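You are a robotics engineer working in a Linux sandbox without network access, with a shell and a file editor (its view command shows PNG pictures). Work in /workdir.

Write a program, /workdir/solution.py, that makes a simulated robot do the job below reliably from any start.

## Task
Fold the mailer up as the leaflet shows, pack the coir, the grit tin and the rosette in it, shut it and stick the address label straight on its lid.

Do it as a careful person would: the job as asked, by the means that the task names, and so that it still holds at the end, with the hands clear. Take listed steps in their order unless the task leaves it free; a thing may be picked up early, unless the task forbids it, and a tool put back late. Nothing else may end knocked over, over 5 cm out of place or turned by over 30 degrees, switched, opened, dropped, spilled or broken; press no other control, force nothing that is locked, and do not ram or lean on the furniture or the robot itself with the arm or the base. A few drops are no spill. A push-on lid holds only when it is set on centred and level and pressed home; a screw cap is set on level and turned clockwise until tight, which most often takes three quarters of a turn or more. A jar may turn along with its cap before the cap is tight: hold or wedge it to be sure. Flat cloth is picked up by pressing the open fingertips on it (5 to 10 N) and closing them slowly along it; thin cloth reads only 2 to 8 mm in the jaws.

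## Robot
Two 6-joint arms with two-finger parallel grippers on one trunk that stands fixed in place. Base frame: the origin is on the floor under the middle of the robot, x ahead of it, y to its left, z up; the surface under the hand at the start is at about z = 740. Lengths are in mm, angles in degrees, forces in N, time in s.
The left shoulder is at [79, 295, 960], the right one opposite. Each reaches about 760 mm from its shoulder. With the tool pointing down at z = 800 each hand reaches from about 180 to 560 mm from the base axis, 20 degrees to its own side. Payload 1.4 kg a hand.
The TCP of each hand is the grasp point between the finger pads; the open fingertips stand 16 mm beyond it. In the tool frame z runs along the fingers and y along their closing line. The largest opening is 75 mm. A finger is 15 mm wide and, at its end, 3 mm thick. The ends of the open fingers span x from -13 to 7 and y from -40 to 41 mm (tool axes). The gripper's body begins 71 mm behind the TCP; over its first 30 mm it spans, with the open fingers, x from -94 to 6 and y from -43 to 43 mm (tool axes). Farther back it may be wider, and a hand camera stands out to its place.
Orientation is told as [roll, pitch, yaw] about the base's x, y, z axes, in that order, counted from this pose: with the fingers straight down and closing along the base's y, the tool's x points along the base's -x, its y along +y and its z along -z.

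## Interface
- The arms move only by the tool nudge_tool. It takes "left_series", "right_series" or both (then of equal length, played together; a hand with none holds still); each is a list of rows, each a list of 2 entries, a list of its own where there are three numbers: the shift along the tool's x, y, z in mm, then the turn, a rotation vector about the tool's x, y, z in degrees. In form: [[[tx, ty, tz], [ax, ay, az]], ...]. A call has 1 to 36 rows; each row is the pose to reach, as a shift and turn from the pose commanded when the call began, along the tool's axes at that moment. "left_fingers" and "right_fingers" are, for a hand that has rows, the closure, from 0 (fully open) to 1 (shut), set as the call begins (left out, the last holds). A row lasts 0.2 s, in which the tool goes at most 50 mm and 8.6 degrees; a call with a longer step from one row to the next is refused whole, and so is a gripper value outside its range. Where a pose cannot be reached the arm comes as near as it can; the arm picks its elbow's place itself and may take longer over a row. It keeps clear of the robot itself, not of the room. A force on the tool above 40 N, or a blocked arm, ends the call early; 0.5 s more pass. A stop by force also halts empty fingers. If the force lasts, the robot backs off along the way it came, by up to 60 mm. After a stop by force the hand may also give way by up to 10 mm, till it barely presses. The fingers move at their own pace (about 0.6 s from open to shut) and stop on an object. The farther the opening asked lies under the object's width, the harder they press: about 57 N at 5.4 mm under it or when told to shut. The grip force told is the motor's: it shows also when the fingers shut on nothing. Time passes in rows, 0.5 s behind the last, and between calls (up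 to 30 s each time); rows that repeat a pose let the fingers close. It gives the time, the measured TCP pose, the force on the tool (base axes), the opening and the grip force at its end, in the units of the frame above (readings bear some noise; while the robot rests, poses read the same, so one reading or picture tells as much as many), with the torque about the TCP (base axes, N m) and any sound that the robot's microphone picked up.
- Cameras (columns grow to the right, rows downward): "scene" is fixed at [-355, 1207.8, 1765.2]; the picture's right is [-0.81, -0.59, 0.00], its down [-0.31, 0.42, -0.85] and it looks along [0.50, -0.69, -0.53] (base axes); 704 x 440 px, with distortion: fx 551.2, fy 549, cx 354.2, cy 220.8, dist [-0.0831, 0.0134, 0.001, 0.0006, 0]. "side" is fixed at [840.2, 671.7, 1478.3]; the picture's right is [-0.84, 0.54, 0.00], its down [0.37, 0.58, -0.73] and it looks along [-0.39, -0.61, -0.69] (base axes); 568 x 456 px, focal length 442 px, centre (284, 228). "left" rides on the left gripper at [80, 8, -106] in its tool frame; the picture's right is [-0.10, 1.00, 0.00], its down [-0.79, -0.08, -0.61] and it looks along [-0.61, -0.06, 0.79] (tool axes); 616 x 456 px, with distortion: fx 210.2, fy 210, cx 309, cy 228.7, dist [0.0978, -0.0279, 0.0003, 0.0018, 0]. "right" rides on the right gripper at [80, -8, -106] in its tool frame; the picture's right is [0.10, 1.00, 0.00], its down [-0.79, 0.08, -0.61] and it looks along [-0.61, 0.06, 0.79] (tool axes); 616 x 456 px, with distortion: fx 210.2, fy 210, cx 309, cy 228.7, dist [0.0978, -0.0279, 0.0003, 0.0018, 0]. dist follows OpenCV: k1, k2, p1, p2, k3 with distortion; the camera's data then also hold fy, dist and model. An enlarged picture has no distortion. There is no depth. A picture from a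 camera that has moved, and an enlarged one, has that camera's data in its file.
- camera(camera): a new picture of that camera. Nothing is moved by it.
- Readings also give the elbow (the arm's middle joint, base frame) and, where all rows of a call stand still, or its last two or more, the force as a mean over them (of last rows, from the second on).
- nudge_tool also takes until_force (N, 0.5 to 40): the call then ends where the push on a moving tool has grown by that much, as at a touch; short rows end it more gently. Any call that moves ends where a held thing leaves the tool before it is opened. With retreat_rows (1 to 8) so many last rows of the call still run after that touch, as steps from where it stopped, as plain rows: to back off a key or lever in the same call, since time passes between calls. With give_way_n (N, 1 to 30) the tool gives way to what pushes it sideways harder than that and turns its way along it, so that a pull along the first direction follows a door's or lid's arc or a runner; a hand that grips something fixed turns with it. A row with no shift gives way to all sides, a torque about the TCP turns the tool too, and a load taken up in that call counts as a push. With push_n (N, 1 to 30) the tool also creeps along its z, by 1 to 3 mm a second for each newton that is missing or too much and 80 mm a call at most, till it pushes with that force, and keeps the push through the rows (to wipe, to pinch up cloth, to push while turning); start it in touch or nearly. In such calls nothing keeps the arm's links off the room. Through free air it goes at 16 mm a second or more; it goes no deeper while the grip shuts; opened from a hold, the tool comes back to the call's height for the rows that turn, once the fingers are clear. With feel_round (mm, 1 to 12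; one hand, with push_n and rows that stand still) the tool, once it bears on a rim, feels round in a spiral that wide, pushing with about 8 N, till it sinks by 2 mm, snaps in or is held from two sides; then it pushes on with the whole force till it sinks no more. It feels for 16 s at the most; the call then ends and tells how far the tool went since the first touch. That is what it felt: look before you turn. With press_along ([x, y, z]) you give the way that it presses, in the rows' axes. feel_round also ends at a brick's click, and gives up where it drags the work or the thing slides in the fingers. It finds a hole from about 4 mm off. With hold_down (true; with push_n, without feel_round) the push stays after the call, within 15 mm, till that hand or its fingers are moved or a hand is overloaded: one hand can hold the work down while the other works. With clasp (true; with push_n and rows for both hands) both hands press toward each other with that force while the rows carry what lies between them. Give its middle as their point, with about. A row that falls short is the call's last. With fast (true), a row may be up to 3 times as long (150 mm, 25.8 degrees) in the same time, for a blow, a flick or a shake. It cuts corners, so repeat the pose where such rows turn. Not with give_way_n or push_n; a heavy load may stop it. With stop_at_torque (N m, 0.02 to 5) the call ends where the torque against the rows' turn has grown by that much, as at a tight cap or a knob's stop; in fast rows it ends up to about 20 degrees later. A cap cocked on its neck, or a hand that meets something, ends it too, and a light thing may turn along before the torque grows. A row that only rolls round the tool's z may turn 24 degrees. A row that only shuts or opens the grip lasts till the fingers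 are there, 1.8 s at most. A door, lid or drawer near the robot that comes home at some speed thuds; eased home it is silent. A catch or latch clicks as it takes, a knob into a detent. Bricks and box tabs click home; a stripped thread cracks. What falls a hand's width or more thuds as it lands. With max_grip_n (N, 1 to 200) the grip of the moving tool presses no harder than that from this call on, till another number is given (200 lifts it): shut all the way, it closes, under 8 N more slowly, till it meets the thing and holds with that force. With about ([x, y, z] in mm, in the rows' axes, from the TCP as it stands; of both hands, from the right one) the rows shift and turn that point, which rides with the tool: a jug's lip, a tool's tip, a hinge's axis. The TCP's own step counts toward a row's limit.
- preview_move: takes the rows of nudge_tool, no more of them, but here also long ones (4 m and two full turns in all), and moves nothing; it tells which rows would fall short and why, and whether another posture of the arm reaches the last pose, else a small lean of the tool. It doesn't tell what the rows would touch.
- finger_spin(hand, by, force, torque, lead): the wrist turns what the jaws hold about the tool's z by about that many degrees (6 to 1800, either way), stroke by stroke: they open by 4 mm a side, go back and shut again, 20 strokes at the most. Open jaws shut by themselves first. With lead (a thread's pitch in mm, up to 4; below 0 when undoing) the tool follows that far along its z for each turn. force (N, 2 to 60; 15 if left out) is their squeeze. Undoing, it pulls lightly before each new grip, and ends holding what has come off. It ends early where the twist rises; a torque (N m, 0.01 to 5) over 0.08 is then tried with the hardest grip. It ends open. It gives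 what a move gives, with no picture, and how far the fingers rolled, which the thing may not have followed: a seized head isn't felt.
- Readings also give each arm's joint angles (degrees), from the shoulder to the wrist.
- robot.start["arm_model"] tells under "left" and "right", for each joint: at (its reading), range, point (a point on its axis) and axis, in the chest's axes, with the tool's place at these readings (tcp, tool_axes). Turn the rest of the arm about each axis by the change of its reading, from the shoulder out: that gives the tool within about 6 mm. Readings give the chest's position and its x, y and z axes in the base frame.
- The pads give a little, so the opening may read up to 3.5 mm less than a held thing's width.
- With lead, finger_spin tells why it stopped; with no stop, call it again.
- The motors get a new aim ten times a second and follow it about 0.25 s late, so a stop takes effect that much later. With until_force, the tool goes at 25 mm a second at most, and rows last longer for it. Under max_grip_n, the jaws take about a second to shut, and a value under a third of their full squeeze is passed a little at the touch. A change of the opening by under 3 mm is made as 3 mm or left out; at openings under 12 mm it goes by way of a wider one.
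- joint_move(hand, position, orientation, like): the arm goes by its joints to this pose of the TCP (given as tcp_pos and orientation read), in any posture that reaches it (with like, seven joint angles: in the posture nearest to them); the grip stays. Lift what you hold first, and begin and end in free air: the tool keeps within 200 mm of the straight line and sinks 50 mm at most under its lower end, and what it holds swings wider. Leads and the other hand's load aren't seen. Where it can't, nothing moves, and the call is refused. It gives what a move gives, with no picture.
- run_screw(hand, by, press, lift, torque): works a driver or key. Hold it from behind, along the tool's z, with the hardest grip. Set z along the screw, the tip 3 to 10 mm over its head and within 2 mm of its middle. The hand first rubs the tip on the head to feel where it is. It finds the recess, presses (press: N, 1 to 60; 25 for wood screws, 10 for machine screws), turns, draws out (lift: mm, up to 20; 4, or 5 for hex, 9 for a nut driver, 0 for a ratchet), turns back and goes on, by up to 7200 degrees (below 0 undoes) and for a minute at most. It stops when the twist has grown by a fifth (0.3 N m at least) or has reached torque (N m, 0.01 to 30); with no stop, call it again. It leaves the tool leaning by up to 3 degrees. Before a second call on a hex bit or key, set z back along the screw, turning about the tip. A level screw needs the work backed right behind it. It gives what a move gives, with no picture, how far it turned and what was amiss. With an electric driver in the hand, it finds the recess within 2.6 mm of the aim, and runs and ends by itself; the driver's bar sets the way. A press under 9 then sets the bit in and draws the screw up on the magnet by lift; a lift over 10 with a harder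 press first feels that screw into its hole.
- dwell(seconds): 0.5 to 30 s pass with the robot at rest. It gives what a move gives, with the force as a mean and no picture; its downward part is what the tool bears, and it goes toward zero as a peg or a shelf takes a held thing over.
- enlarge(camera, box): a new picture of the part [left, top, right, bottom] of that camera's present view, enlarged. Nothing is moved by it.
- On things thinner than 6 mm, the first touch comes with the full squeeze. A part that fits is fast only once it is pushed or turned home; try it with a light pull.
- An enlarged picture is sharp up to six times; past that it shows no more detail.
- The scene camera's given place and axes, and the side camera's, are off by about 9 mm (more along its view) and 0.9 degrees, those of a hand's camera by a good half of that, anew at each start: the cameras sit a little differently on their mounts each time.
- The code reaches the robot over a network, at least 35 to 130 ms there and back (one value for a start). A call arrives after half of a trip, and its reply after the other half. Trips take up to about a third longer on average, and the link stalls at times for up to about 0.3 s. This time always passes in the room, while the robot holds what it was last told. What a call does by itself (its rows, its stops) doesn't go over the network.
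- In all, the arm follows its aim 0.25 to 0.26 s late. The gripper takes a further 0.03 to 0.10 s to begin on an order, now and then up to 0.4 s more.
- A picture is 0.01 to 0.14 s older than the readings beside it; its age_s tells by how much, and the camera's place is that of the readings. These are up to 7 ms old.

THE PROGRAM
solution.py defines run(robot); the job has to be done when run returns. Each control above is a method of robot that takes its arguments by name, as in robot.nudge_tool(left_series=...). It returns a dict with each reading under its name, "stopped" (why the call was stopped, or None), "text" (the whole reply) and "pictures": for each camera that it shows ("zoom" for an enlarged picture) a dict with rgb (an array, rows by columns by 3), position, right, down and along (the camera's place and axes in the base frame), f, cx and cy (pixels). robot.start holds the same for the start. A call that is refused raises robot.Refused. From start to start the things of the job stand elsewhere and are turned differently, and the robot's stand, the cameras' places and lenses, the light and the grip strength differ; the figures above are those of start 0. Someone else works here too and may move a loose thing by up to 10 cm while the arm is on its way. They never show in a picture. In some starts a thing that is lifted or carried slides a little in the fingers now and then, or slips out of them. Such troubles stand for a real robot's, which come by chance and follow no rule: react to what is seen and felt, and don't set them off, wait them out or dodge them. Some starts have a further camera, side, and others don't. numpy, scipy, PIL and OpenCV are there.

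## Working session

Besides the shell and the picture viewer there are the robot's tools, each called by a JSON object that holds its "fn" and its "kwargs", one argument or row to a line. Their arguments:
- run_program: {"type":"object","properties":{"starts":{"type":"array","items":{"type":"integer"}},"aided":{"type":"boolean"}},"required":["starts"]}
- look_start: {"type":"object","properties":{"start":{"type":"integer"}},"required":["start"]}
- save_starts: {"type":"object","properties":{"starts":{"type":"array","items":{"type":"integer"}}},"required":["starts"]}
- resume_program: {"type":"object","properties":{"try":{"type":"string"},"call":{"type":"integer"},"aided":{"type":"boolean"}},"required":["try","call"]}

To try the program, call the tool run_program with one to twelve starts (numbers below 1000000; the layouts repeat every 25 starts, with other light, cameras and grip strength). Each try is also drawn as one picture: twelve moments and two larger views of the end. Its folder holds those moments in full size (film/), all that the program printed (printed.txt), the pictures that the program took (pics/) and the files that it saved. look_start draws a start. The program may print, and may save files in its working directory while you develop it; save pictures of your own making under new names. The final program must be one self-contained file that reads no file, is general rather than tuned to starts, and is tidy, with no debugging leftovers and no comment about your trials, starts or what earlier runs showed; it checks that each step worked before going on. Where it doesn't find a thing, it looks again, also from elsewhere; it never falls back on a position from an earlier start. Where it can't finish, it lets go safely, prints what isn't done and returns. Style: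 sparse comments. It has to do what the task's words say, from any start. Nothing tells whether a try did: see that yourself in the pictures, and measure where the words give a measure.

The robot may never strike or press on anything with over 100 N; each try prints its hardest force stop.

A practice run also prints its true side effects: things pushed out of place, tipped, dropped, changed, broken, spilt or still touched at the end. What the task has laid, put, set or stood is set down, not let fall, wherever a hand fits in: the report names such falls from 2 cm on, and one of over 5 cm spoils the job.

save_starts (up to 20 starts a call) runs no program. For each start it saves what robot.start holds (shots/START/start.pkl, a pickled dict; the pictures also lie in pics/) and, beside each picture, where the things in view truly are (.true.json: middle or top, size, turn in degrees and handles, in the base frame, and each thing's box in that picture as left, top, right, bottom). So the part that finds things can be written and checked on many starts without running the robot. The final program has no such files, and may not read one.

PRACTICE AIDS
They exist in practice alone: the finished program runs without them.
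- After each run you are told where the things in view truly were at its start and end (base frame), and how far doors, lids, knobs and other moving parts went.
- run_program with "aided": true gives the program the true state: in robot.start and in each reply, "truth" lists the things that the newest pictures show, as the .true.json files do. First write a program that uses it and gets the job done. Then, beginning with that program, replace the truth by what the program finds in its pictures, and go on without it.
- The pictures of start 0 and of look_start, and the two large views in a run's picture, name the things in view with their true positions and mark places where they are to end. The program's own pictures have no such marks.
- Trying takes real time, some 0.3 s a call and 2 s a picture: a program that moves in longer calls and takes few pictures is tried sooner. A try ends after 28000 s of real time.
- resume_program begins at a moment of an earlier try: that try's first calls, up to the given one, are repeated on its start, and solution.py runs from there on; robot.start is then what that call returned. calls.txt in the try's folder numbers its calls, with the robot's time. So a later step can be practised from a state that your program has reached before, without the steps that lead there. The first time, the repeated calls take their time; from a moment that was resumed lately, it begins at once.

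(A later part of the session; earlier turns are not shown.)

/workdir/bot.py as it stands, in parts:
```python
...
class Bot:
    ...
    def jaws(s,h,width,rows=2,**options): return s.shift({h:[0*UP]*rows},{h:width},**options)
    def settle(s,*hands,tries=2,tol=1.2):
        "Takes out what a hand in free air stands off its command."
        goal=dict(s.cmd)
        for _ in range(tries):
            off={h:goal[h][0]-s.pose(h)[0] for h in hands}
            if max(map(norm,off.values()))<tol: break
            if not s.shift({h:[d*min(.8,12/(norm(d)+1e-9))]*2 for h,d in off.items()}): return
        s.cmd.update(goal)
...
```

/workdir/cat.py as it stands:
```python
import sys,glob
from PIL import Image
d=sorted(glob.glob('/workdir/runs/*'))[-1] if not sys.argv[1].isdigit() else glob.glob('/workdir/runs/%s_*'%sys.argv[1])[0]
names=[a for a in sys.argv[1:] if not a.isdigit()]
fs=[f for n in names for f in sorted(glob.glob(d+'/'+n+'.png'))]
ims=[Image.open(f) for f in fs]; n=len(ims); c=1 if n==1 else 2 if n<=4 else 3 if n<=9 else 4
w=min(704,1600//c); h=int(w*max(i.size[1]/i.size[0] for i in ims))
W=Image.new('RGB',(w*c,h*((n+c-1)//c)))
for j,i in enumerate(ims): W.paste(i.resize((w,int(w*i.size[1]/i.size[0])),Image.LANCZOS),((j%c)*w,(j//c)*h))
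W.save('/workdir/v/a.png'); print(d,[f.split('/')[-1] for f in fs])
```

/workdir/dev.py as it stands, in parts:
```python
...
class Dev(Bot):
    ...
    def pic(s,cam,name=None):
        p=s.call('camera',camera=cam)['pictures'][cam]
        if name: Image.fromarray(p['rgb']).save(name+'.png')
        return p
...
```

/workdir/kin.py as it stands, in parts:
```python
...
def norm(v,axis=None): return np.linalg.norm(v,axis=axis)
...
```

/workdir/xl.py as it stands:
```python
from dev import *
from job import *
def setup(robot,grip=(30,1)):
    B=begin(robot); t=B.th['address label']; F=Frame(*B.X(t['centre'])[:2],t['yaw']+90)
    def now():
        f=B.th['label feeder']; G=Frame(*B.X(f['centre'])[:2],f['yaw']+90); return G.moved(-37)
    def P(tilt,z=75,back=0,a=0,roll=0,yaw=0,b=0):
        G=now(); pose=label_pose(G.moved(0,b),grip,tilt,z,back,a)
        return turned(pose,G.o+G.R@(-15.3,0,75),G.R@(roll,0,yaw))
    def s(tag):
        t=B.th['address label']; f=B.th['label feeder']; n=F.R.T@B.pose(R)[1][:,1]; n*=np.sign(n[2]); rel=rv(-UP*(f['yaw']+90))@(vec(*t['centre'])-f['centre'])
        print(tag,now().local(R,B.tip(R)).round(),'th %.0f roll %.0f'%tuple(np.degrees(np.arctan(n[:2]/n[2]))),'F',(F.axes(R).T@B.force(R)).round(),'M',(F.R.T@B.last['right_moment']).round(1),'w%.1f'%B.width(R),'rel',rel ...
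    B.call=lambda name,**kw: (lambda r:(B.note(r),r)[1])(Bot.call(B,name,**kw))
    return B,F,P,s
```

```bash
cd /workdir && ./lg
```

```text
older /workdir/ck/787.8_347.0_223.3.pkl
start [-33.   2.  79.] th 12 roll 1 F [1. 2. 3.] M [0.2 0.  0.5] w0.4 rel [-37.  -0.  41.] 0.0 0 [814.0, 822.0] [539.0, -282.0, 777.0] -79.0 
20 [-31.  -0.  80.] th 20 roll 1 F [ 8.  3. -8.] M [ 0.2 -0.1  0.3] w0.4 rel [-37.  -0.  43.] 0.0 0 [814.0, 826.0] [538.0, -282.0, 777.0] -79.0 
28 [-30.  -0.  82.] th 27 roll 1 F [ 4. -1. -6.] M [-0.1 -0.1 -0.4] w0.4 rel [-37.  -0.  45.] 0.0 0 [814.0, 830.0] [538.0, -282.0, 777.0] -79.0 
25 [-31.  -0.  80.] th 25 roll 1 F [4. 2. 3.] M [ 0.2  0.1 -0.1] w0.4 rel [-37.  -0.  44.] 0.0 0 [814.0, 829.0] [538.0, -282.0, 777.0] -79.0 
22 [-32.  -0.  80.] th 22 roll 1 F [6. 3. 1.] M [0.3 0.  0.4] w0.4 rel [-37.  -0.  44.] 0.0 0 [814.0, 827.0] [538.0, -282.0, 777.0] -79.0 
20 [-32.   0.  80.] th 21 roll 1 F [4. 1. 2.] M [ 0.1  0.1 -0.2] w0.4 rel [-37.  -0.  43.] 0.0 0 [814.0, 827.0] [538.0, -282.0, 777.0] -79.0 
18 [-32.  -0.  79.] th 19 roll 1 F [4. 2. 3.] M [0.1 0.1 0. ] w0.4 rel [-37.  -0.  43.] 0.0 0 [814.0, 826.0] [538.0, -282.0, 777.0] -79.0 
16 [-32.  -1.  79.] th 17 roll 1 F [2. 1. 4.] M [ 0.   0.1 -0.4] w0.4 rel [-37.  -0.  42.] 0.0 0 [814.0, 825.0] [538.0, -282.0, 777.0] -79.0 
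14 [-32.  -1.  79.] th 15 roll 1 F [5. 3. 2.] M [ 0.1  0.1 -0. ] w0.4 rel [-37.  -0.  42.] 0.0 0 [814.0, 824.0] [538.0, -282.0, 777.0] -79.0 
12 [-32.  -1.  78.] th 13 roll 1 F [3. 1. 3.] M [ 0.1  0.1 -0.1] w0.4 rel [-37.  -0.  41.] 0.0 0 [814.0, 823.0] [538.0, -282.0, 777.0] -79.0 
10 [-32.  -1.  78.] th 10 roll 0 F [4. 2. 4.] M [0.1 0.  0. ] w0.4 rel [-37.  -0.  41.] 0.0 0 [814.0, 821.0] [538.0, -282.0, 777.0] -79.0 
8 [-32.  -1.  77.] th 8 roll 0 F [2. 1. 5.] M [ 0.1  0.1 -0.1] w0.4 rel [-37.  -0.  40.] 0.0 0 [814.0, 820.0] [538.0, -282.0, 777.0] -79.0 
yaw 3 [-32.  -0.  80.] th 14 roll 1 F [-3. -3. -5.] M [-0.1 -0.  -0.2] w0.4 rel [-37.  -0.  42.] 0.0 0 [814.0, 823.0] [538.0, -282.0, 777.0] -79.0 
yaw 6 [-33.  -0.  80.] th 14 roll 1 F [-4. -4. -3.] M [-0.1 -0.  -0.3] w0.4 rel [-37.  -0.  42.] 0.0 0 [814.0, 823.0] [538.0, -282.0, 777.0] -79.0 
yaw 10 [-33.   0.  80.] th 15 roll 1 F [-3. -4. -3.] M [-0.   0.  -0.5] w0.4 rel [-37.  -0.  42.] 0.0 0 [814.0, 824.0] [538.0, -282.0, 777.0] -79.0 
yaw 0 [-32.  -1.  79.] th 14 roll 0 F [1. 3. 2.] M [0.1 0.1 0.4] w0.4 rel [-37.  -0.  42.] 0.0 0 [814.0, 823.0] [538.0, -282.0, 777.0] -79.0 
yaw -3 [-32.  -1.  79.] th 14 roll 0 F [1. 3. 2.] M [0.  0.1 0.5] w0.4 rel [-37.  -0.  42.] 0.0 0 [814.0, 823.0] [538.0, -282.0, 777.0] -79.0 
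yaw -6 [-31.  -1.  79.] th 13 roll 0 F [1. 4. 2.] M [-0.1  0.1  0.5] w0.4 rel [-37.  -0.  41.] 0.0 0 [814.0, 823.0] [538.0, -282.0, 777.0] -79.0 
yaw -10 [-31.   0.  79.] th 13 roll -0 F [4. 3. 1.] M [-0.2  0.1  0.5] w0.4 rel [-37.  -0.  41.] 0.0 0 [814.0, 823.0] [538.0, -282.0, 777.0] -79.0 
yaw 0 [-32.   0.  80.] th 14 roll 0 F [-3. -3. -4.] M [-0.2  0.  -0.5] w0.4 rel [-37.  -0.  42.] 0.0 0 [814.0, 823.0] [538.0, -282.0, 777.0] -79.0 
roll 3 [-32.   1.  79.] th 13 roll -0 F [-5. -2.  5.] M [-0.5  0.1 -0.1] w0.4 rel [-37.  -0.  41.] 0.0 0 [814.0, 822.0] [538.0, -282.0, 777.0] -79.0 
roll 6 [-32.   0.  79.] th 11 roll -1 F [-7. -2.  5.] M [-0.9  0.1 -0.4] w0.4 rel [-37.  -0.  41.] 0.0 0 [814.0, 822.0] [538.0, -282.0, 777.0] -79.0 
roll 10 [-32.   1.  79.] th 10 roll -3 F [-6. -2.  4.] M [-1.2  0.1 -0.1] w0.8 rel [-37.  -0.  39.] 0.0 0 [814.0, 821.0] [538.0, -282.0, 778.0] -79.0 
roll 0 [-31.  -0.  80.] th 14 roll 0 F [ 3.  2. -8.] M [ 0.  -0.1  0.5] w0.4 rel [-37.  -0.  42.] 0.0 0 [814.0, 823.0] [538.0, -282.0, 777.0] -79.0 
roll -3 [-31.  -0.  80.] th 15 roll 1 F [ 5.  2. -9.] M [ 0.4 -0.   0.4] w0.4 rel [-37.  -0.  42.] 0.0 0 [814.0, 824.0] [538.0, -282.0, 777.0] -79.0 
roll -6 [-31.  -0.  80.] th 17 roll 2 F [ 7.  2. -9.] M [ 0.8 -0.1  0.2] w0.4 rel [-37.  -0.  43.] 0.0 0 [814.0, 825.0] [538.0, -282.0, 777.0] -79.0 
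roll -10 [-31.  -1.  81.] th 18 roll 5 F [ 8.  2. -8.] M [ 1.1 -0.1  0.1] w0.4 rel [-37.   1.  43.] 0.0 1 [814.0, 829.0] [538.0, -281.0, 779.0] -79.0 
roll 0 [-32.  -0.  79.] th 14 roll 0 F [-4. -1.  5.] M [-0.1  0.1 -0.5] w0.4 rel [-37.  -0.  42.] 0.0 0 [814.0, 824.0] [538.0, -282.0, 777.0] -79.0 
b 8 [-32.  -3.  79.] th 14 roll 0 F [-4.  9.  2.] M [0.1 0.1 0.4] w0.4 rel [-37.  -0.  42.] 0.0 0 [814.0, 824.0] [538.0, -282.0, 777.0] -79.0 
b 16 [-32.  -4.  79.] th 14 roll 0 F [-10.  13.   1.] M [ 0.1  0.  -0.1] w0.4 rel [-37.   1.  42.] 0.0 0 [814.0, 824.0] [538.0, -281.0, 777.0] -80.0 
b -8 [-32.   4.  80.] th 14 roll -0 F [-1. -9.  2.] M [-0.2  0.  -0.4] w0.4 rel [-37.  -1.  42.] 0.0 0 [814.0, 824.0] [537.0, -281.0, 777.0] -80.0 
b -16 [-33.   4.  80.] th 14 roll 0 F [  6. -11.  -2.] M [-0.1  0.   0.3] w0.4 rel [-37.  -0.  42.] 0.0 0 [814.0, 823.0] [536.0, -283.0, 777.0] -79.0 
b 0 [-32.   0.  79.] th 14 roll 0 F [1. 3. 2.] M [0.1 0.1 0.6] w0.4 rel [-37.  -0.  42.] 0.0 0 [814.0, 823.0] [536.0, -283.0, 777.0] -79.0 
494 855.0 s nudge_tool
```

```bash
cd /workdir && cat > solution.py <<'E'
import sys; sys.path.insert(0,'/workdir')
from xl import *
def run(robot):
    B,F,P,s=setup(robot); s('start')
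    def free(): t=B.th['address label']; f=B.th['label feeder']; rel=rv(-UP*(f['yaw']+90))@(vec(*t['centre'])-f['centre']); return norm(rel[:2]-(-37,0))>2.5 or t['foot_top_z'][0]>f['foot_top_z'][1]+1
    def go(tag,pose,**k):
        B.go({R:pose},step=6,turn=4,rest=3,**k); s(tag)
        return free()
    B.jaws(R,30); go('back',P(40,75,20)); go('in',P(40,75,-5)); B.settle(R); s('in'); B.pic(R,'a1'); B.jaws(R,14); s('14'); B.jaws(R,0,4); s('shut'); B.pic(R,'a2')
    for th in (36,32,28,25,22,19,16,13,10,7):
        if go(th,P(th,76,-4)): break
    B.pic(R,'a3'); go('up',P(12,84,0)); B.pic(R,'a4')
E
```

```text
(no output)
```

{"fn": "resume_program", "kwargs": {
  "try": "158_start13",
  "call": 460,
  "aided": true
}}

```text
start 13: the program ran to its end; ended at 821 s after 15 calls; force stops 0; side effects: parcel label is still touched; picture: runs/162_start13/film.png
truly, at the start (base frame, mm): mailer middle [409.0, 68.0, 741.0], turned -92.0 degrees; coir middle [368.0, 440.0, 760.0], turned 103.0 degrees; mailer inside top [413.0, 68.0, 743.0], turned -92.0 degrees; grit tin middle [451.0, 459.0, 760.0], turned 103.0 degrees; rosette middle [533.0, 477.0, 766.0], turned 103.0 degrees; address label middle [503.0, -289.0, 815.0], turned -79.0 degrees; label feeder middle [539.0, -282.0, 777.0], turned -79.0 degrees; mailer right inner wall middle [403.0, -145.0, 741.0], turned to 0.0 degrees (shut 90.0, open 0.0); goods board middle [451.0, 459.0, 744.0], turned 103.0 degrees; mailer right wall top middle [404.0, -107.0, 741.0], turned to 0.0 degrees (shut 90.0, open 0.0); mailer right front ear middle [308.0, -58.0, 741.0], turned to -0.0 degrees (shut 90.0, open 0.0); mailer right outer wall middle [405.0, -70.0, 741.0], turned to 0.0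 degrees (shut 90.0, open 0.0); mailer right back ear middle [502.0, -63.0, 741.0], turned to 0.0 degrees (shut 90.0, open 0.0); mailer left inner wall middle [415.0, 281.0, 741.0], turned to 0.0 degrees (shut 90.0, open 0.0)
truly, at the end (base frame, mm): address label middle [507.0, -296.0, 816.0], turned -81.0 degrees; label feeder middle [540.0, -282.0, 777.0], turned -79.0 degrees; mailer right wall top middle [395.0, -95.0, 811.0], turned to 86.3 degrees (shut 90.0, open 0.0); mailer right outer wall middle [395.0, -98.0, 776.0], turned to 89.6 degrees (shut 90.0, open 0.0); mailer right inner wall middle [395.0, -91.0, 777.0], turned to 93.1 degrees (shut 90.0, open 0.0); mailer right lid wing middle [395.0, -87.0, 782.0], turned to 89.2 degrees (shut 90.0, open 0.0); mailer left wall top middle [398.0, 105.0, 811.0], turned to 82.7 degrees (shut 90.0, open 0.0); mailer left outer wall middle [398.0, 109.0, 776.0], turned to 89.6 degrees (shut 90.0, open 0.0); mailer left inner wall middle [398.0, 102.0, 777.0], turned to 96.7 degrees (shut 90.0, open 0.0); mailer left lid wing middle [398.0, 97.0, 782.0], turned to 89.2 degrees (shut 90.0, open 0.0); goods board middle [451.0, 459.0, 744.0], turned 103.0 degrees; mailer back wall middle [460.0, 4.0, 776.0], turned to 91.1 degrees (shut 90.0, open 0.0); mailer lid middle [397.0, 5.0, 808.0], turned to 91.0 degrees (shut 90.0, open 0.0); mailer front wall middle [332.0, 6.0, 776.0], turned to 89.3 degrees (shut 90.0, open 0.0); mailer tuck flap middle [336.0, 6.0, 775.0], turned to 91.0 degrees (shut 90.0, open 0.0)
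truly, parts that move: mailer right inner wall turns from 90 (shut) to 0 (open) degrees: 0 at the start, 0 to 93.1 on the way, 93.1 at the end; mailer right wall top turns from 90 (shut) to 0 (open) degrees: 0 at the start, 0 to 86.3 on the way, 86.3 at the end; mailer right front ear turns from 90 (shut) to 0 (open) degrees: -0 at the start, -0 to -0 on the way, -0 at the end; mailer right outer wall turns from 90 (shut) to 0 (open) degrees: 0 at the start, 0 to 89.6 on the way, 89.6 at the end; mailer right back ear turns from 90 (shut) to 0 (open) degrees: 0 at the start, 0 to 0 on the way, 0 at the end; mailer left inner wall turns from 90 (shut) to 0 (open) degrees: 0 at the start, 0 to 96.7 on the way, 96.7 at the end; mailer left wall top turns from 90 (shut) to 0 (open) degrees: 82.7 at the start, 82.7 to 82.7 on the way, 82.7 at the end; mailer left outer wall turns from 90 (shut) to 0 (open) degrees: 89.6 at the start, 89.6 to 89.6 on the way, 89.6 at the end
```

```bash
cd /workdir && ./lg; python3 cat.py 'a?'
```

```text
older /workdir/ck/787.8_347.0_223.3.pkl
start [-32.   2.  78.] th 12 roll 1 F [1. 1. 3.] M [-0.   0.1 -0.1] w30.0 rel [-37.  -0.  38.] 0.0 0 [814.0, 816.0] [539.0, -282.0, 777.0] -79.0 
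back [-41.   8.  97.] th 40 roll -1 F [ 0.  0. -4.] M [ 0.1 -0.1 -0. ] w30.0 rel [-37.  -0.  42.] 0.0 0 [814.0, 823.0] [539.0, -282.0, 777.0] -79.0 
in [-29.  -5.  88.] th 40 roll -2 F [-9.  0.  8.] M [-0.2  0.2 -0.1] w30.0 rel [-37.  -0.  43.] 0.0 0 [813.0, 826.0] [539.0, -282.0, 777.0] -79.0 
in [-25.  -6.  88.] th 40 roll -4 F [-17.   0.  16.] M [-0.8  0.5 -0.5] w29.6 rel [-37.  -0.  44.] 0.0 0 [812.0, 829.0] [539.0, -282.0, 777.0] -79.0 
14 [-23.  -6.  84.] th 40 roll -3 F [-10.  -1.  11.] M [-0.2  0.3 -0.2] w13.7 rel [-37.  -0.  47.] 0.0 0 [813.0, 834.0] [539.0, -282.0, 777.0] -79.0 
shut [-26.  -6.  80.] th 38 roll 0 F [-8. -1.  7.] M [-0.3  0.1  0.4] w0.4 rel [-38.   0.  47.] 0.0 0 [814.0, 835.0] [540.0, -282.0, 777.0] -79.0 
36 [-27.  -5.  80.] th 35 roll 0 F [-4.  2.  6.] M [-0.1  0.1  0.5] w0.4 rel [-38.   0.  47.] 0.0 0 [814.0, 833.0] [540.0, -282.0, 777.0] -79.0 
32 [-27.  -5.  80.] th 31 roll 0 F [-5.  1.  8.] M [-0.6  0.5  0.5] w0.4 rel [-38.   0.  45.] 0.0 0 [813.0, 832.0] [540.0, -282.0, 777.0] -79.0 
28 [-23.  -3.  80.] th 27 roll -1 F [-3.  1.  7.] M [-0.  0.  0.] w0.4 rel [-33.  -3.  45.] -1.0 11 [812.0, 832.0] [540.0, -282.0, 777.0] -79.0 
up [-26.   2.  81.] th 12 roll -0 F [-0. -0.  4.] M [-0.   0.1  0. ] w0.4 rel [-35.  -7.  39.] -2.0 4 [806.0, 825.0] [540.0, -282.0, 777.0] -79.0 
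475 820.9 s camera
/workdir/runs/162_start13 ['a1.png', 'a2.png', 'a3.png', 'a4.png']
```

View /workdir/v/a.png

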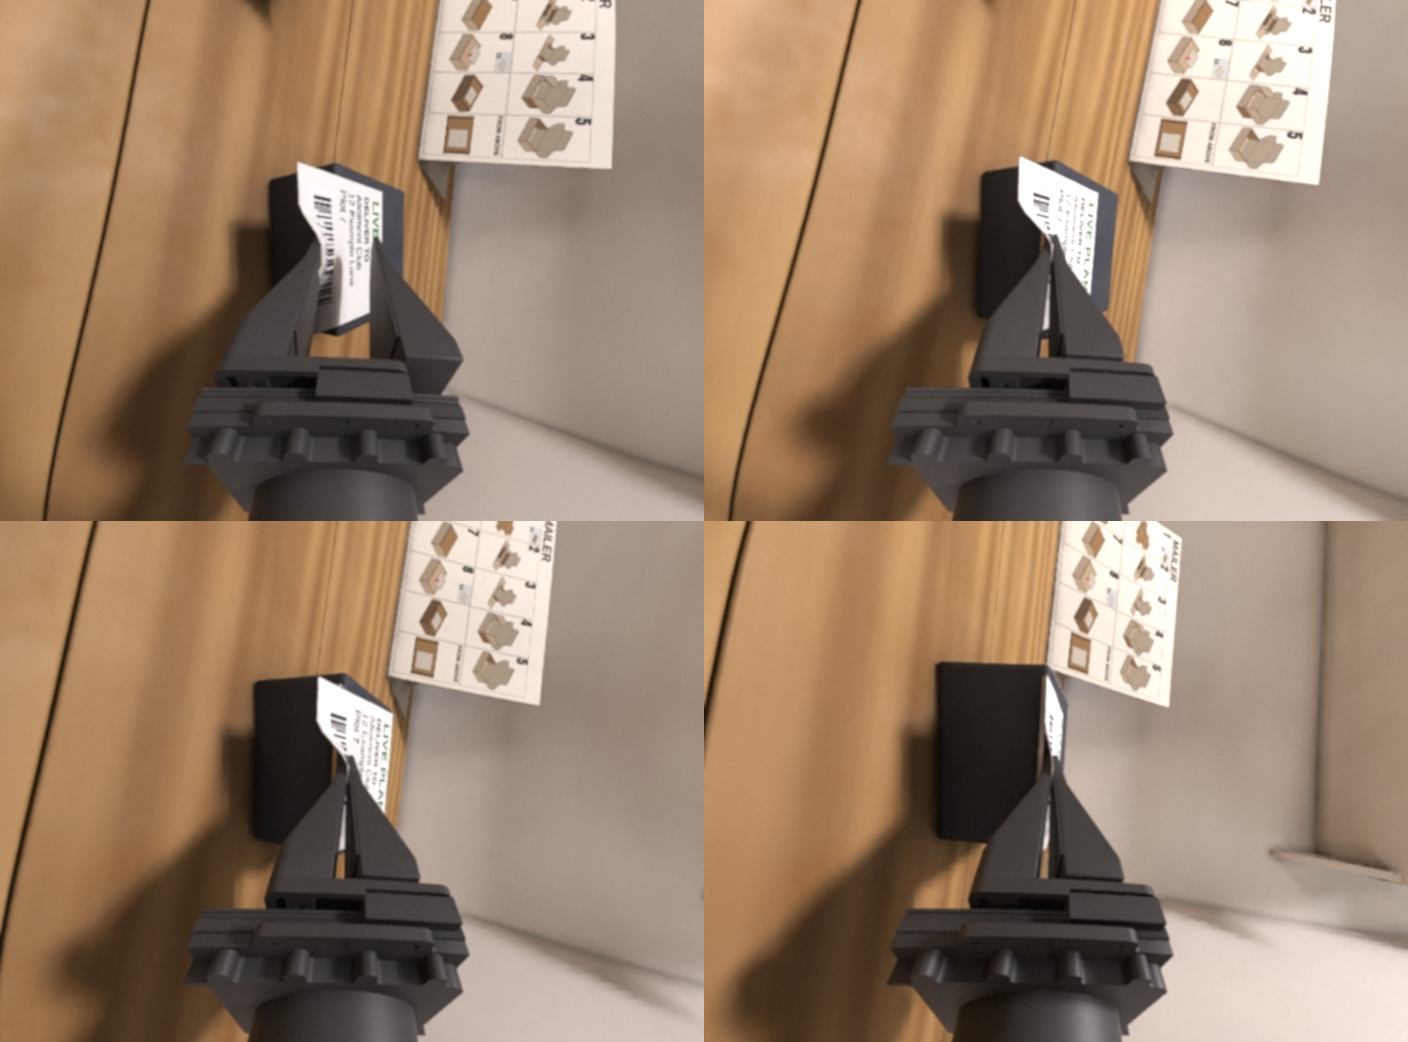

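```bash
cd /workdir && for r in 129 123 124; do tail -12 runs/${r}_*/solution.py; ./lg $r | tail -26 | cut -c1-200; done
```

```text
        B.go({R:lead(R,home,-UP*f*.4,TIP)},step=4,turn=4,rest=2); s('down%d'%f)
    B.pic(R,'b0')
    B.go({R:home},step=5,rest=1); s('home')
    for g in (1,-1):
        for a in (5,10,20,30):
            Q=rv(F.R[:,0]*a*g); c=home[0]+home[1]@TIP
            B.go({R:(c+Q@(home[0]-c),Q@home[1])},turn=3,rest=2); s('roll%d'%(a*g))
        B.zoom('scene',c,40,'a%d'%(g+1)); B.pic(R,'b%d'%(g+2))
        B.go({R:home},step=5,rest=1); s('home')
    for f in (4,8,12):
        B.go({R:lead(R,home,F.R[:,1]*f,TIP)},step=4,turn=4,rest=2); s('side%d'%f)
    mark(B,'peeled')
down10 [-31.   0.  79.] F [-5.  0.  8.] [-31.  -1. -47.] w0.4 label [ 0.  0. 81.] -79.0 0 [814.0, 829.0] True [539.0, -282.0, 777.0] 0
down20 [-31.   1.  78.] F [-2.  0.  9.] [-11.  -4. -17.] w0.4 label [ 0.  0. 81.] -79.0 0 [814.0, 828.0] True [539.0, -282.0, 777.0] 0
down30 [-31.   2.  77.] F [-4.  1. 11.] [-13. -10. -48.] w0.4 label [ 0.  0. 80.] -79.0 0 [814.0, 827.0] True [539.0, -282.0, 777.0] 0
down45 [-33.   2.  74.] F [ 2.  5. 11.] [  4. -19. -36.] w0.4 label [ 0.  0. 80.] -79.0 0 [814.0, 825.0] True [539.0, -282.0, 777.0] 0
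home [-30.  -1.  80.] F [-7. -1. -0.] [-22.  -8.   6.] w0.4 label [ 0.  0. 82.] -79.0 0 [814.0, 830.0] True [539.0, -282.0, 777.0] 0
roll5 [-30.  -0.  80.] F [-11.   1.   8.] [-86. -10. -18.] w0.4 label [ 0.  0. 82.] -79.0 0 [814.0, 829.0] True [539.0, -282.0, 777.0] 0
roll10 [-30.  -1.  80.] F [-12.   1.   8.] [-132.  -19.   -5.] w0.4 label [ 0.  0. 81.] -79.0 0 [814.0, 829.0] True [539.0, -282.0, 777.0] 0
roll20 [-30.  -1.  80.] F [-11.   1.   7.] [-143.  -16.   14.] w3.1 label [-0.  1. 82.] -79.0 0 [815.0, 829.0] True [539.0, -282.0, 778.0] 0
roll30 [-29.  -0.  83.] F [-11.  -1.   7.] [-160.  -29.   -3.] w5.9 label [ 0.  3. 83.] -79.0 2 [815.0, 830.0] True [540.0, -284.0, 780.0] 2
home [-28.  -2.  81.] F [ 7. -2. -2.] [26. -2. 52.] w0.4 label [ 1. -2. 82.] -81.0 0 [814.0, 830.0] True [541.0, -281.0, 777.0] 0
roll-5 [-28.  -2.  81.] F [ 9. -0. -3.] [81. 10. 21.] w0.4 label [ 1. -2. 82.] -82.0 0 [814.0, 830.0] True [540.0, -282.0, 777.0] 0
roll-10 [-28.  -4.  81.] F [ 8. -1. -2.] [120.  15.   0.] w0.4 label [ 1. -3. 83.] -82.0 0 [814.0, 831.0] True [540.0, -282.0, 778.0] 0
roll-20 [-27. -10.  84.] F [-2. -2. -1.] [143.  22. -11.] w1.6 label [ 2. -9. 87.] -82.0 5 [815.0, 839.0] True [540.0, -279.0, 782.0] 5
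roll-30 [-27. -11.  84.] F [-3. -2.  5.] [154.  30. -12.] w4.3 label [  1. -12.  89.] -82.0 7 [815.0, 843.0] True [540.0, -277.0, 784.0] 7
home [-29.   2.  80.] F [-7.  1.  6.] [-30.   0. -47.] w0.4 label [ 1.  1. 82.] -79.0 0 [814.0, 830.0] True [540.0, -283.0, 777.0] 0
side4 [-29.  -4.  80.] F [ 4. -6. -2.] [17.  9. 52.] w0.4 label [-1. -1. 82.] -80.0 0 [814.0, 830.0] True [539.0, -282.0, 777.0] 0
side8 [-31.  -9.  80.] F [ 4. -8. -5.] [16.  9. 25.] w0.4 label [-2. -4. 82.] -82.0 0 [814.0, 830.0] True [537.0, -280.0, 777.0] 0
side12 [-32. -15.  80.] F [  1. -10.  -4.] [19. 10.  3.] w0.4 label [-3. -9. 82.] -85.0 0 [814.0, 830.0] True [535.0, -278.0, 777.0] 0
== peeled /64 t=84
64 83.5 s nudge_tool
        t=B.th['address label']; f=B.th['label feeder']; print(tag,F.local(R,B.tip(R)).round(),'F',B.force(R).round(),'w%.1f'%B.width(R),'label',F.local(R,B.X(t['centre'])).round(),t['yaw'],t['tilt'],t['foot_top_z'],'address label' in B.fresh,f['centre'],f['tilt'])
        if z: B.pic(R,z)
    P=lambda a,z,e=42,back=0: F(R,(a-back*cd(e),0,z+back*sd(e)),vec(-cd(e),0,sd(e)),0)
    B.travel({R:P(-32,75,42,70)},{R:46}); B.settle(R); s('near')
    B.go({R:P(-30,77)},step=10,rest=1); B.settle(R); s('in')
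    for w,z in [(32,78),(26,79),(20,81),(14,83)]:
        B.go({R:P(-29,z)},{R:w},rest=2,max_grip_n=8); s(w,'a%d'%(50-w))
    B.go({R:P(-28,85)},{R:0},rest=5,max_grip_n=8); s('shut','a50')
    mark(B,'pinched')
    for i,(a,z,e) in enumerate([(-24,90,50),(-18,95,60),(-10,100,70),(0,106,75),(10,112,80),(20,120,80),(30,135,80),(35,160,80),(35,190,80)]):
        B.go({R:P(a,z,e)},step=4,turn=4,rest=1); s((a,z,e),'b%d'%i)
    mark(B,'peeled')
near [-84.  -0. 121.] F [-2. -1.  1.] w45.8 label [ 0.  0. 75.] -100.0 0 [814.0, 816.0] True [412.0, -327.0, 777.0] 0
in [-30.   1.  77.] F [-1.  2.  5.] w45.8 label [ 0.  0. 75.] -100.0 0 [814.0, 816.0] True [412.0, -327.0, 777.0] 0
32 [-27.   0.  79.] F [-0.  1. -5.] w32.5 label [ 0.  0. 75.] -100.0 0 [814.0, 816.0] True [412.0, -327.0, 777.0] 0
26 [-30.   1.  77.] F [ 2.  3. -2.] w25.9 label [ 0.  0. 75.] -100.0 0 [814.0, 816.0] True [412.0, -327.0, 777.0] 0
20 [-31.  -0.  79.] F [-1. -0. -6.] w20.3 label [ 0.  0. 77.] -100.0 0 [814.0, 820.0] True [412.0, -327.0, 777.0] 0
14 [-32.  -0.  79.] F [-2. -1. -6.] w14.7 label [ 0.  0. 79.] -100.0 0 [814.0, 823.0] True [412.0, -327.0, 777.0] 0
shut [-29.   1.  86.] F [-15.   4.   9.] w0.3 label [ 0.  1. 85.] -100.0 0 [814.0, 836.0] True [412.0, -327.0, 777.0] 0
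== pinched /402 t=731
(-24, 90, 50) [-27.   1.  89.] F [-7.  1. -1.] w0.3 label [ 0.  1. 87.] -100.0 0 [814.0, 840.0] True [412.0, -327.0, 777.0] 0
(-18, 95, 60) [-24.   0.  91.] F [-5. -0. -3.] w0.3 label [ 0.  2. 89.] -100.0 0 [814.0, 843.0] True [412.0, -327.0, 777.0] 0
(-10, 100, 70) [-22.   0.  95.] F [-8.  1. -5.] w0.3 label [ 0.  2. 90.] -100.0 0 [814.0, 845.0] True [412.0, -327.0, 777.0] 0
(0, 106, 75) [-19.  -0. 100.] F [-8.  0. -6.] w0.3 label [ 0.  0. 90.] -100.0 0 [814.0, 846.0] True [412.0, -327.0, 777.0] 0
(10, 112, 80) [-13.  -0. 106.] F [-12.   1.  -8.] w0.3 label [ 2.  1. 92.] -100.0 1 [816.0, 849.0] True [412.0, -327.0, 779.0] 1
    #413 stopped in row 5 (right hand): the held thing left the tool; the commanded pose is now the measured one
(20, 120, 80) [ 19.  -2. 120.] F [-0.  0. -0.] w0.0 label [ 0.  0. 75.] -100.0 0 [814.0, 816.0] True [412.0, -327.0, 777.0] 0
(30, 135, 80) [ 31.  -1. 135.] F [-6. -0.  0.] w0.0 label [ 0.  0. 75.] -100.0 0 [814.0, 816.0] True [412.0, -327.0, 777.0] 0
(35, 160, 80) [ 36.  -2. 158.] F [ 1.  1. -4.] w0.0 label [ 0.  0. 75.] -100.0 0 [814.0, 816.0] True [412.0, -327.0, 777.0] 0
(35, 190, 80) [ 36.  -1. 188.] F [ 0.  1. -4.] w0.0 label [ 0.  0. 75.] -100.0 0 [814.0, 816.0] True [412.0, -327.0, 777.0] 0
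== peeled /420 t=750
420 750.5 s camera
def run(robot):
    B=begin(robot); M=B.truth()
    c=B.X((375,-320,815)); F=Frame(c[0],c[1],-10)
    def s(tag,z=None):
        t=B.th['address label']; f=B.th['label feeder']; print(tag,F.local(R,B.tip(R)).round(),'F',B.force(R).round(),'w%.1f'%B.width(R),'label',F.local(R,B.X(t['centre'])).round(),t['yaw'],t['tilt'],t['foot_top_z'],'address label' in B.fresh,f['centre'],f['tilt'])
        if z: B.pic(R,z)
    P=lambda a,z,e=42,back=0: F(R,(a-back*cd(e),0,z+back*sd(e)),vec(-cd(e),0,sd(e)),0)
    B.jaws(R,0,rows=4,max_grip_n=200); s('hard')
    for i,f in enumerate((2,4,6,8,10,12,14,17,20)):
        B.go({R:lead(R,P(-28,85),F.R@(-f,0,0),TIP)},step=4,turn=4,rest=2); s(f,'b%d'%i)
        if abs(B.th['label feeder']['centre'][0]-412)>10 or B.th['address label']['centre'][0]<365: break
    mark(B,'peeled')
hard [-29.   1.  86.] F [-18.   3.  11.] w0.3 label [ 0.  1. 85.] -100.0 0 [814.0, 836.0] True [412.0, -327.0, 777.0] 0
2 [-29.   1.  86.] F [-12.   5.  13.] w0.3 label [ 0.  1. 85.] -100.0 0 [814.0, 836.0] True [412.0, -327.0, 777.0] 0
4 [-30.   2.  86.] F [-11.   5.  13.] w0.3 label [ 0.  1. 85.] -100.0 0 [814.0, 836.0] True [412.0, -327.0, 777.0] 0
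6 [-30.   1.  85.] F [-11.   4.  14.] w0.3 label [ 0.  1. 85.] -100.0 0 [814.0, 835.0] True [412.0, -327.0, 777.0] 0
8 [-30.   2.  85.] F [-7.  4. 11.] w0.3 label [ 0.  1. 85.] -100.0 0 [814.0, 835.0] True [412.0, -327.0, 777.0] 0
10 [-30.   1.  84.] F [-15.   4.  16.] w0.3 label [ 0.  1. 85.] -100.0 0 [814.0, 835.0] True [412.0, -327.0, 777.0] 0
    #414 right hand out of reach, approached as far as the .. (row 1: joint 3 at its end (1 is at the shoulder); short by 4.0 mm and 0.0 degrees)
12 [-30.   1.  84.] F [-11.   4.  10.] w0.3 label [ 0.  1. 85.] -100.0 0 [814.0, 835.0] True [412.0, -327.0, 777.0] 0
    #416 right hand out of reach, approached as far as the .. (row 3: joint 3 at its end (1 is at the shoulder); short by 6.0 mm and 0.0 degrees)
14 [-30.   1.  84.] F [-12.   5.   8.] w0.3 label [ 0.  1. 84.] -100.0 0 [814.0, 835.0] True [412.0, -327.0, 777.0] 0
    #418 right hand out of reach, approached as far as the .. (row 2: joint 3 at its end (1 is at the shoulder); short by 5.0 mm and 0.0 degrees)
17 [-30.   1.  83.] F [-12.   4.  11.] w0.3 label [ 0.  1. 84.] -100.0 0 [814.0, 835.0] True [412.0, -327.0, 777.0] 0
    #420 right hand out of reach, approached as far as the .. (row 2: joint 3 at its end (1 is at the shoulder); short by 5.0 mm and 0.0 degrees)
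20 [-30.   1.  83.] F [-10.   3.   7.] w0.3 label [ 0.  1. 85.] -100.0 0 [814.0, 835.0] True [412.0, -327.0, 777.0] 0
== peeled /421 t=747
421 747.0 s camera
```

```bash
cd /workdir && cat > solution.py <<'E'
import sys; sys.path.insert(0,'/workdir')
from xl import *
def run(robot):
    B,F,P0,s=setup(robot); s('start'); P=lambda *v: P0(*v,b=-24)
    def free(): t=B.th['address label']; f=B.th['label feeder']; rel=rv(-UP*(f['yaw']+90))@(vec(*t['centre'])-f['centre']); return norm(rel[:2]-(-37,0))>2.5 or t['foot_top_z'][0]>f['foot_top_z'][1]+1
    def go(tag,pose,**k):
        B.go({R:pose},step=6,turn=4,rest=3,**k); s(tag)
        return free()
    go('in',P(12,75,0)); B.settle(R); s('in'); B.pic(R,'a1'); B.jaws(R,14); s('14'); B.jaws(R,0,4); s('shut'); B.pic(R,'a2')
    for v in ((12,77),(12,79),(12,82),(14,85),(16,88),(20,90),(25,90),(30,90)):
        if go(v,P(*v)): break
    B.pic(R,'a3')
    if free(): go('up',P(12,100,0)); B.pic(R,'a4')
E
```

```text
(no output)
```

{"fn": "resume_program", "kwargs": {
  "try": "158_start13",
  "call": 460,
  "aided": true
}}

```text
start 13: the program ran to its end; ended at 820 s after 14 calls; force stops 0; side effects: parcel label is still touched; picture: runs/163_start13/film.png
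truly, at the start (base frame, mm): mailer middle [409.0, 68.0, 741.0], turned -92.0 degrees; coir middle [368.0, 440.0, 760.0], turned 103.0 degrees; mailer inside top [413.0, 68.0, 743.0], turned -92.0 degrees; grit tin middle [451.0, 459.0, 760.0], turned 103.0 degrees; rosette middle [533.0, 477.0, 766.0], turned 103.0 degrees; address label middle [503.0, -289.0, 815.0], turned -79.0 degrees; label feeder middle [539.0, -282.0, 777.0], turned -79.0 degrees; mailer right inner wall middle [403.0, -145.0, 741.0], turned to 0.0 degrees (shut 90.0, open 0.0); goods board middle [451.0, 459.0, 744.0], turned 103.0 degrees; mailer right wall top middle [404.0, -107.0, 741.0], turned to 0.0 degrees (shut 90.0, open 0.0); mailer right front ear middle [308.0, -58.0, 741.0], turned to -0.0 degrees (shut 90.0, open 0.0); mailer right outer wall middle [405.0, -70.0, 741.0], turned to 0.0 degrees (shut 90.0, open 0.0); mailer right back ear middle [502.0, -63.0, 741.0], turned to 0.0 degrees (shut 90.0, open 0.0); mailer left inner wall middle [415.0, 281.0, 741.0], turned to 0.0 degrees (shut 90.0, open 0.0)
truly, at the end (base frame, mm): address label middle [502.0, -289.0, 823.0], turned -79.0 degrees; label feeder middle [539.0, -282.0, 777.0], turned -79.0 degrees; mailer left wall top middle [398.0, 105.0, 811.0], turned to 82.7 degrees (shut 90.0, open 0.0); mailer right wall top middle [395.0, -95.0, 811.0], turned to 86.3 degrees (shut 90.0, open 0.0); mailer right outer wall middle [395.0, -98.0, 776.0], turned to 89.6 degrees (shut 90.0, open 0.0); mailer right inner wall middle [395.0, -91.0, 777.0], turned to 93.1 degrees (shut 90.0, open 0.0); mailer left outer wall middle [398.0, 109.0, 776.0], turned to 89.6 degrees (shut 90.0, open 0.0); mailer right lid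 wing middle [395.0, -87.0, 782.0], turned to 89.2 degrees (shut 90.0, open 0.0); mailer left inner wall middle [398.0, 102.0, 777.0], turned to 96.7 degrees (shut 90.0, open 0.0); mailer left lid wing middle [398.0, 97.0, 782.0], turned to 89.2 degrees (shut 90.0, open 0.0); goods board middle [451.0, 459.0, 744.0], turned 103.0 degrees; mailer lid middle [397.0, 5.0, 808.0], turned to 91.0 degrees (shut 90.0, open 0.0); mailer front wall middle [332.0, 6.0, 776.0], turned to 89.3 degrees (shut 90.0, open 0.0); mailer tuck flap middle [336.0, 6.0, 775.0], turned to 91.0 degrees (shut 90.0, open 0.0); mailer back wall middle [460.0, 4.0, 776.0], turned to 91.1 degrees (shut 90.0, open 0.0)
truly, parts that move: mailer right inner wall turns from 90 (shut) to 0 (open) degrees: 0 at the start, 0 to 93.1 on the way, 93.1 at the end; mailer right wall top turns from 90 (shut) to 0 (open) degrees: 0 at the start, 0 to 86.3 on the way, 86.3 at the end; mailer right front ear turns from 90 (shut) to 0 (open) degrees: -0 at the start, -0 to -0 on the way, -0 at the end; mailer right outer wall turns from 90 (shut) to 0 (open) degrees: 0 at the start, 0 to 89.6 on the way, 89.6 at the end; mailer right back ear turns from 90 (shut) to 0 (open) degrees: 0 at the start, 0 to 0 on the way, 0 at the end; mailer left inner wall turns from 90 (shut) to 0 (open) degrees: 0 at the start, 0 to 96.7 on the way, 96.7 at the end; mailer right lid wing turns from 90 (shut) to 0 (open) degrees: 89.2 at the start, 89.2 to 89.2 on the way, 89.2 at the end; mailer left wall top turns from 90 (shut) to 0 (open) degrees: 82.7 at the start, 82.7 to 82.7 on the way, 82.7 at the end
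```

```bash
cd /workdir && ./lg; python3 cat.py 'a?'
```

```text
older /workdir/ck/787.8_347.0_223.3.pkl
start [-32.   2.  78.] th 12 roll 1 F [1. 1. 3.] M [-0.   0.1 -0.1] w30.0 rel [-37.  -0.  38.] 0.0 0 [814.0, 816.0] [539.0, -282.0, 777.0] -79.0 
in [-30.  24.  79.] th 11 roll 0 F [-2. -2.  4.] M [-0.1 -0.1 -0. ] w30.0 rel [-37.  -0.  38.] 0.0 0 [814.0, 816.0] [539.0, -282.0, 777.0] -79.0 
in [-30.  24.  79.] th 11 roll 0 F [-2. -2.  4.] M [-0.1 -0.1 -0. ] w30.0 rel [-37.  -0.  38.] 0.0 0 [814.0, 816.0] [539.0, -282.0, 777.0] -79.0 
14 [-31.  23.  79.] th 12 roll 0 F [-0.  0.  2.] M [-0.  0. -0.] w14.0 rel [-37.  -0.  38.] 0.0 0 [814.0, 816.0] [539.0, -282.0, 777.0] -79.0 
shut [-31.  23.  79.] th 12 roll -0 F [-1. -1.  1.] M [-0.  -0.   0.1] w0.4 rel [-37.  -0.  41.] 0.0 0 [814.0, 822.0] [539.0, -282.0, 777.0] -79.0 
(12, 77) [-31.  24.  79.] th 12 roll -0 F [ 1. -0. -4.] M [-0.1 -0.   0.1] w0.4 rel [-37.  -0.  41.] 0.0 0 [814.0, 822.0] [539.0, -282.0, 777.0] -79.0 
(12, 79) [-31.  24.  79.] th 12 roll 0 F [ 3.  1. -8.] M [-0.1 -0.1  0.1] w0.4 rel [-37.  -0.  41.] 0.0 0 [814.0, 822.0] [539.0, -282.0, 777.0] -79.0 
(12, 82) [-31.  24.  80.] th 12 roll -0 F [  4.   1. -11.] M [-0.1  0.   0.5] w0.4 rel [-37.  -0.  41.] 0.0 0 [814.0, 823.0] [539.0, -282.0, 777.0] -79.0 
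(14, 85) [-31.  24.  81.] th 15 roll 0 F [  6.   1. -13.] M [-0.1  0.   0.4] w0.4 rel [-37.  -0.  42.] 0.0 0 [814.0, 824.0] [539.0, -282.0, 777.0] -79.0 
(16, 88) [-31.  24.  81.] th 17 roll 0 F [  5.  -2. -14.] M [-0.1  0.1  0.6] w0.4 rel [-37.  -0.  43.] 0.0 0 [814.0, 825.0] [539.0, -282.0, 777.0] -79.0 
(20, 90) [-30.  25.  82.] th 22 roll 0 F [  4.  -3. -14.] M [0.  0.  0.5] w0.4 rel [-37.  -0.  44.] 0.0 0 [814.0, 828.0] [539.0, -282.0, 777.0] -79.0 
(25, 90) [-30.  25.  83.] th 27 roll 1 F [  6.  -3. -14.] M [-0.  -0.   0.4] w0.4 rel [-37.  -0.  45.] 0.0 0 [814.0, 830.0] [539.0, -282.0, 777.0] -79.0 
(30, 90) [-30.  25.  84.] th 32 roll 1 F [  7.  -4. -15.] M [ 0.1 -0.   0.2] w0.4 rel [-38.   0.  46.] 0.0 0 [814.0, 832.0] [539.0, -282.0, 777.0] -79.0 
474 820.2 s camera
/workdir/runs/163_start13 ['a1.png', 'a2.png', 'a3.png']
```

View /workdir/v/a.png

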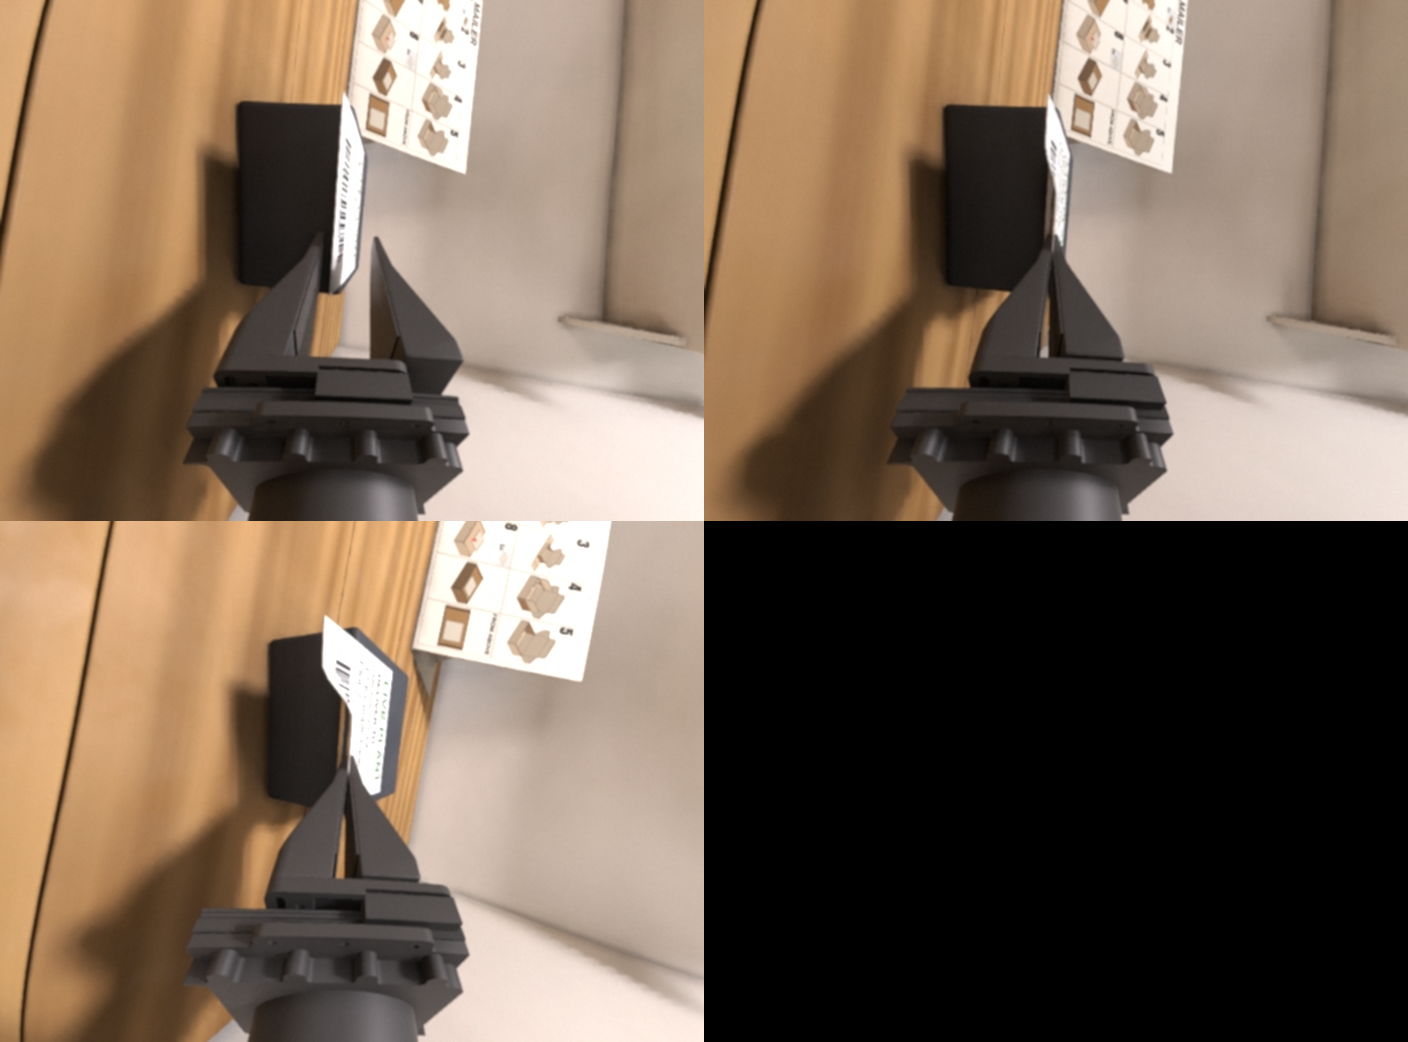

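```bash
cd /workdir && cat > solution.py <<'E'
import sys; sys.path.insert(0,'/workdir')
from xl import *
def run(robot):
    B,F,P0,s=setup(robot); s('start'); P=lambda *v,**k: P0(*v,b=-42,**k)
    def free(): t=B.th['address label']; f=B.th['label feeder']; rel=rv(-UP*(f['yaw']+90))@(vec(*t['centre'])-f['centre']); return norm(rel[:2]-(-37,0))>4.5 or t['foot_top_z'][0]>f['foot_top_z'][1]+1
    def go(tag,pose,**k):
        B.go({R:pose},step=6,turn=4,rest=3,**k); s(tag)
        return free()
    go('in',P(12,75,0)); B.settle(R); s('in'); B.jaws(R,14); s('14'); B.jaws(R,0,4); s('shut'); B.pic(R,'a2')
    for v in ((12,77),(12,79),(12,82),(14,85),(16,88),(20,90),(25,90),(30,90)):
        if go(v,P(*v)): break
    B.pic(R,'a3')
    if not free():
      for r in (5,10,15,20,30):
        if go(r,P(20,80,roll=-r)): break
    B.pic(R,'a4')
    if free(): go('up',P(12,100,0)); B.pic(R,'a5')
E
```

```text
(no output)
```

{"fn": "resume_program", "kwargs": {
  "try": "158_start13",
  "call": 460,
  "aided": true
}}

```text
start 13: the program ran to its end; ended at 821 s after 16 calls; force stops 0; side effects: parcel label is still touched; picture: runs/164_start13/film.png
truly, at the start (base frame, mm): mailer middle [409.0, 68.0, 741.0], turned -92.0 degrees; coir middle [368.0, 440.0, 760.0], turned 103.0 degrees; mailer inside top [413.0, 68.0, 743.0], turned -92.0 degrees; grit tin middle [451.0, 459.0, 760.0], turned 103.0 degrees; rosette middle [533.0, 477.0, 766.0], turned 103.0 degrees; address label middle [503.0, -289.0, 815.0], turned -79.0 degrees; label feeder middle [539.0, -282.0, 777.0], turned -79.0 degrees; mailer right inner wall middle [403.0, -145.0, 741.0], turned to 0.0 degrees (shut 90.0, open 0.0); goods board middle [451.0, 459.0,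 744.0], turned 103.0 degrees; mailer right wall top middle [404.0, -107.0, 741.0], turned to 0.0 degrees (shut 90.0, open 0.0); mailer right front ear middle [308.0, -58.0, 741.0], turned to -0.0 degrees (shut 90.0, open 0.0); mailer right outer wall middle [405.0, -70.0, 741.0], turned to 0.0 degrees (shut 90.0, open 0.0); mailer right back ear middle [502.0, -63.0, 741.0], turned to 0.0 degrees (shut 90.0, open 0.0); mailer left inner wall middle [415.0, 281.0, 741.0], turned to 0.0 degrees (shut 90.0, open 0.0)
truly, at the end (base frame, mm): address label middle [501.0, -289.0, 832.0], turned -76.0 degrees; label feeder middle [539.0, -282.0, 777.0], turned -79.0 degrees; mailer left wall top middle [398.0, 105.0, 811.0], turned to 82.7 degrees (shut 90.0, open 0.0); mailer left outer wall middle [398.0, 109.0, 776.0], turned to 89.6 degrees (shut 90.0, open 0.0); mailer left inner wall middle [398.0, 102.0, 777.0], turned to 96.7 degrees (shut 90.0, open 0.0); mailer left lid wing middle [398.0, 97.0, 782.0], turned to 89.2 degrees (shut 90.0, open 0.0); mailer right wall top middle [395.0, -95.0, 811.0], turned to 86.3 degrees (shut 90.0, open 0.0); mailer right outer wall middle [395.0, -98.0, 776.0], turned to 89.6 degrees (shut 90.0, open 0.0); mailer right inner wall middle [395.0, -91.0, 777.0], turned to 93.1 degrees (shut 90.0, open 0.0); mailer right lid wing middle [395.0, -87.0, 782.0], turned to 89.2 degrees (shut 90.0, open 0.0); goods board middle [451.0, 459.0, 744.0], turned 103.0 degrees; mailer lid middle [397.0, 5.0, 808.0], turned to 91.0 degrees (shut 90.0, open 0.0); mailer front wall middle [332.0, 6.0, 776.0], turned to 89.3 degrees (shut 90.0, open 0.0); mailer tuck flap middle [336.0, 6.0, 775.0], turned to 91.0 degrees (shut 90.0, open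 0.0); mailer back wall middle [460.0, 4.0, 776.0], turned to 91.1 degrees (shut 90.0, open 0.0)
truly, parts that move: mailer right inner wall turns from 90 (shut) to 0 (open) degrees: 0 at the start, 0 to 93.1 on the way, 93.1 at the end; mailer right wall top turns from 90 (shut) to 0 (open) degrees: 0 at the start, 0 to 86.3 on the way, 86.3 at the end; mailer right front ear turns from 90 (shut) to 0 (open) degrees: -0 at the start, -0 to -0 on the way, -0 at the end; mailer right outer wall turns from 90 (shut) to 0 (open) degrees: 0 at the start, 0 to 89.6 on the way, 89.6 at the end; mailer right back ear turns from 90 (shut) to 0 (open) degrees: 0 at the start, 0 to 0 on the way, 0 at the end; mailer left inner wall turns from 90 (shut) to 0 (open) degrees: 0 at the start, 0 to 96.7 on the way, 96.7 at the end; mailer right lid wing turns from 90 (shut) to 0 (open) degrees: 89.2 at the start, 89.2 to 89.2 on the way, 89.2 at the end; mailer left wall top turns from 90 (shut) to 0 (open) degrees: 82.7 at the start, 82.7 to 82.7 on the way, 82.7 at the end
```

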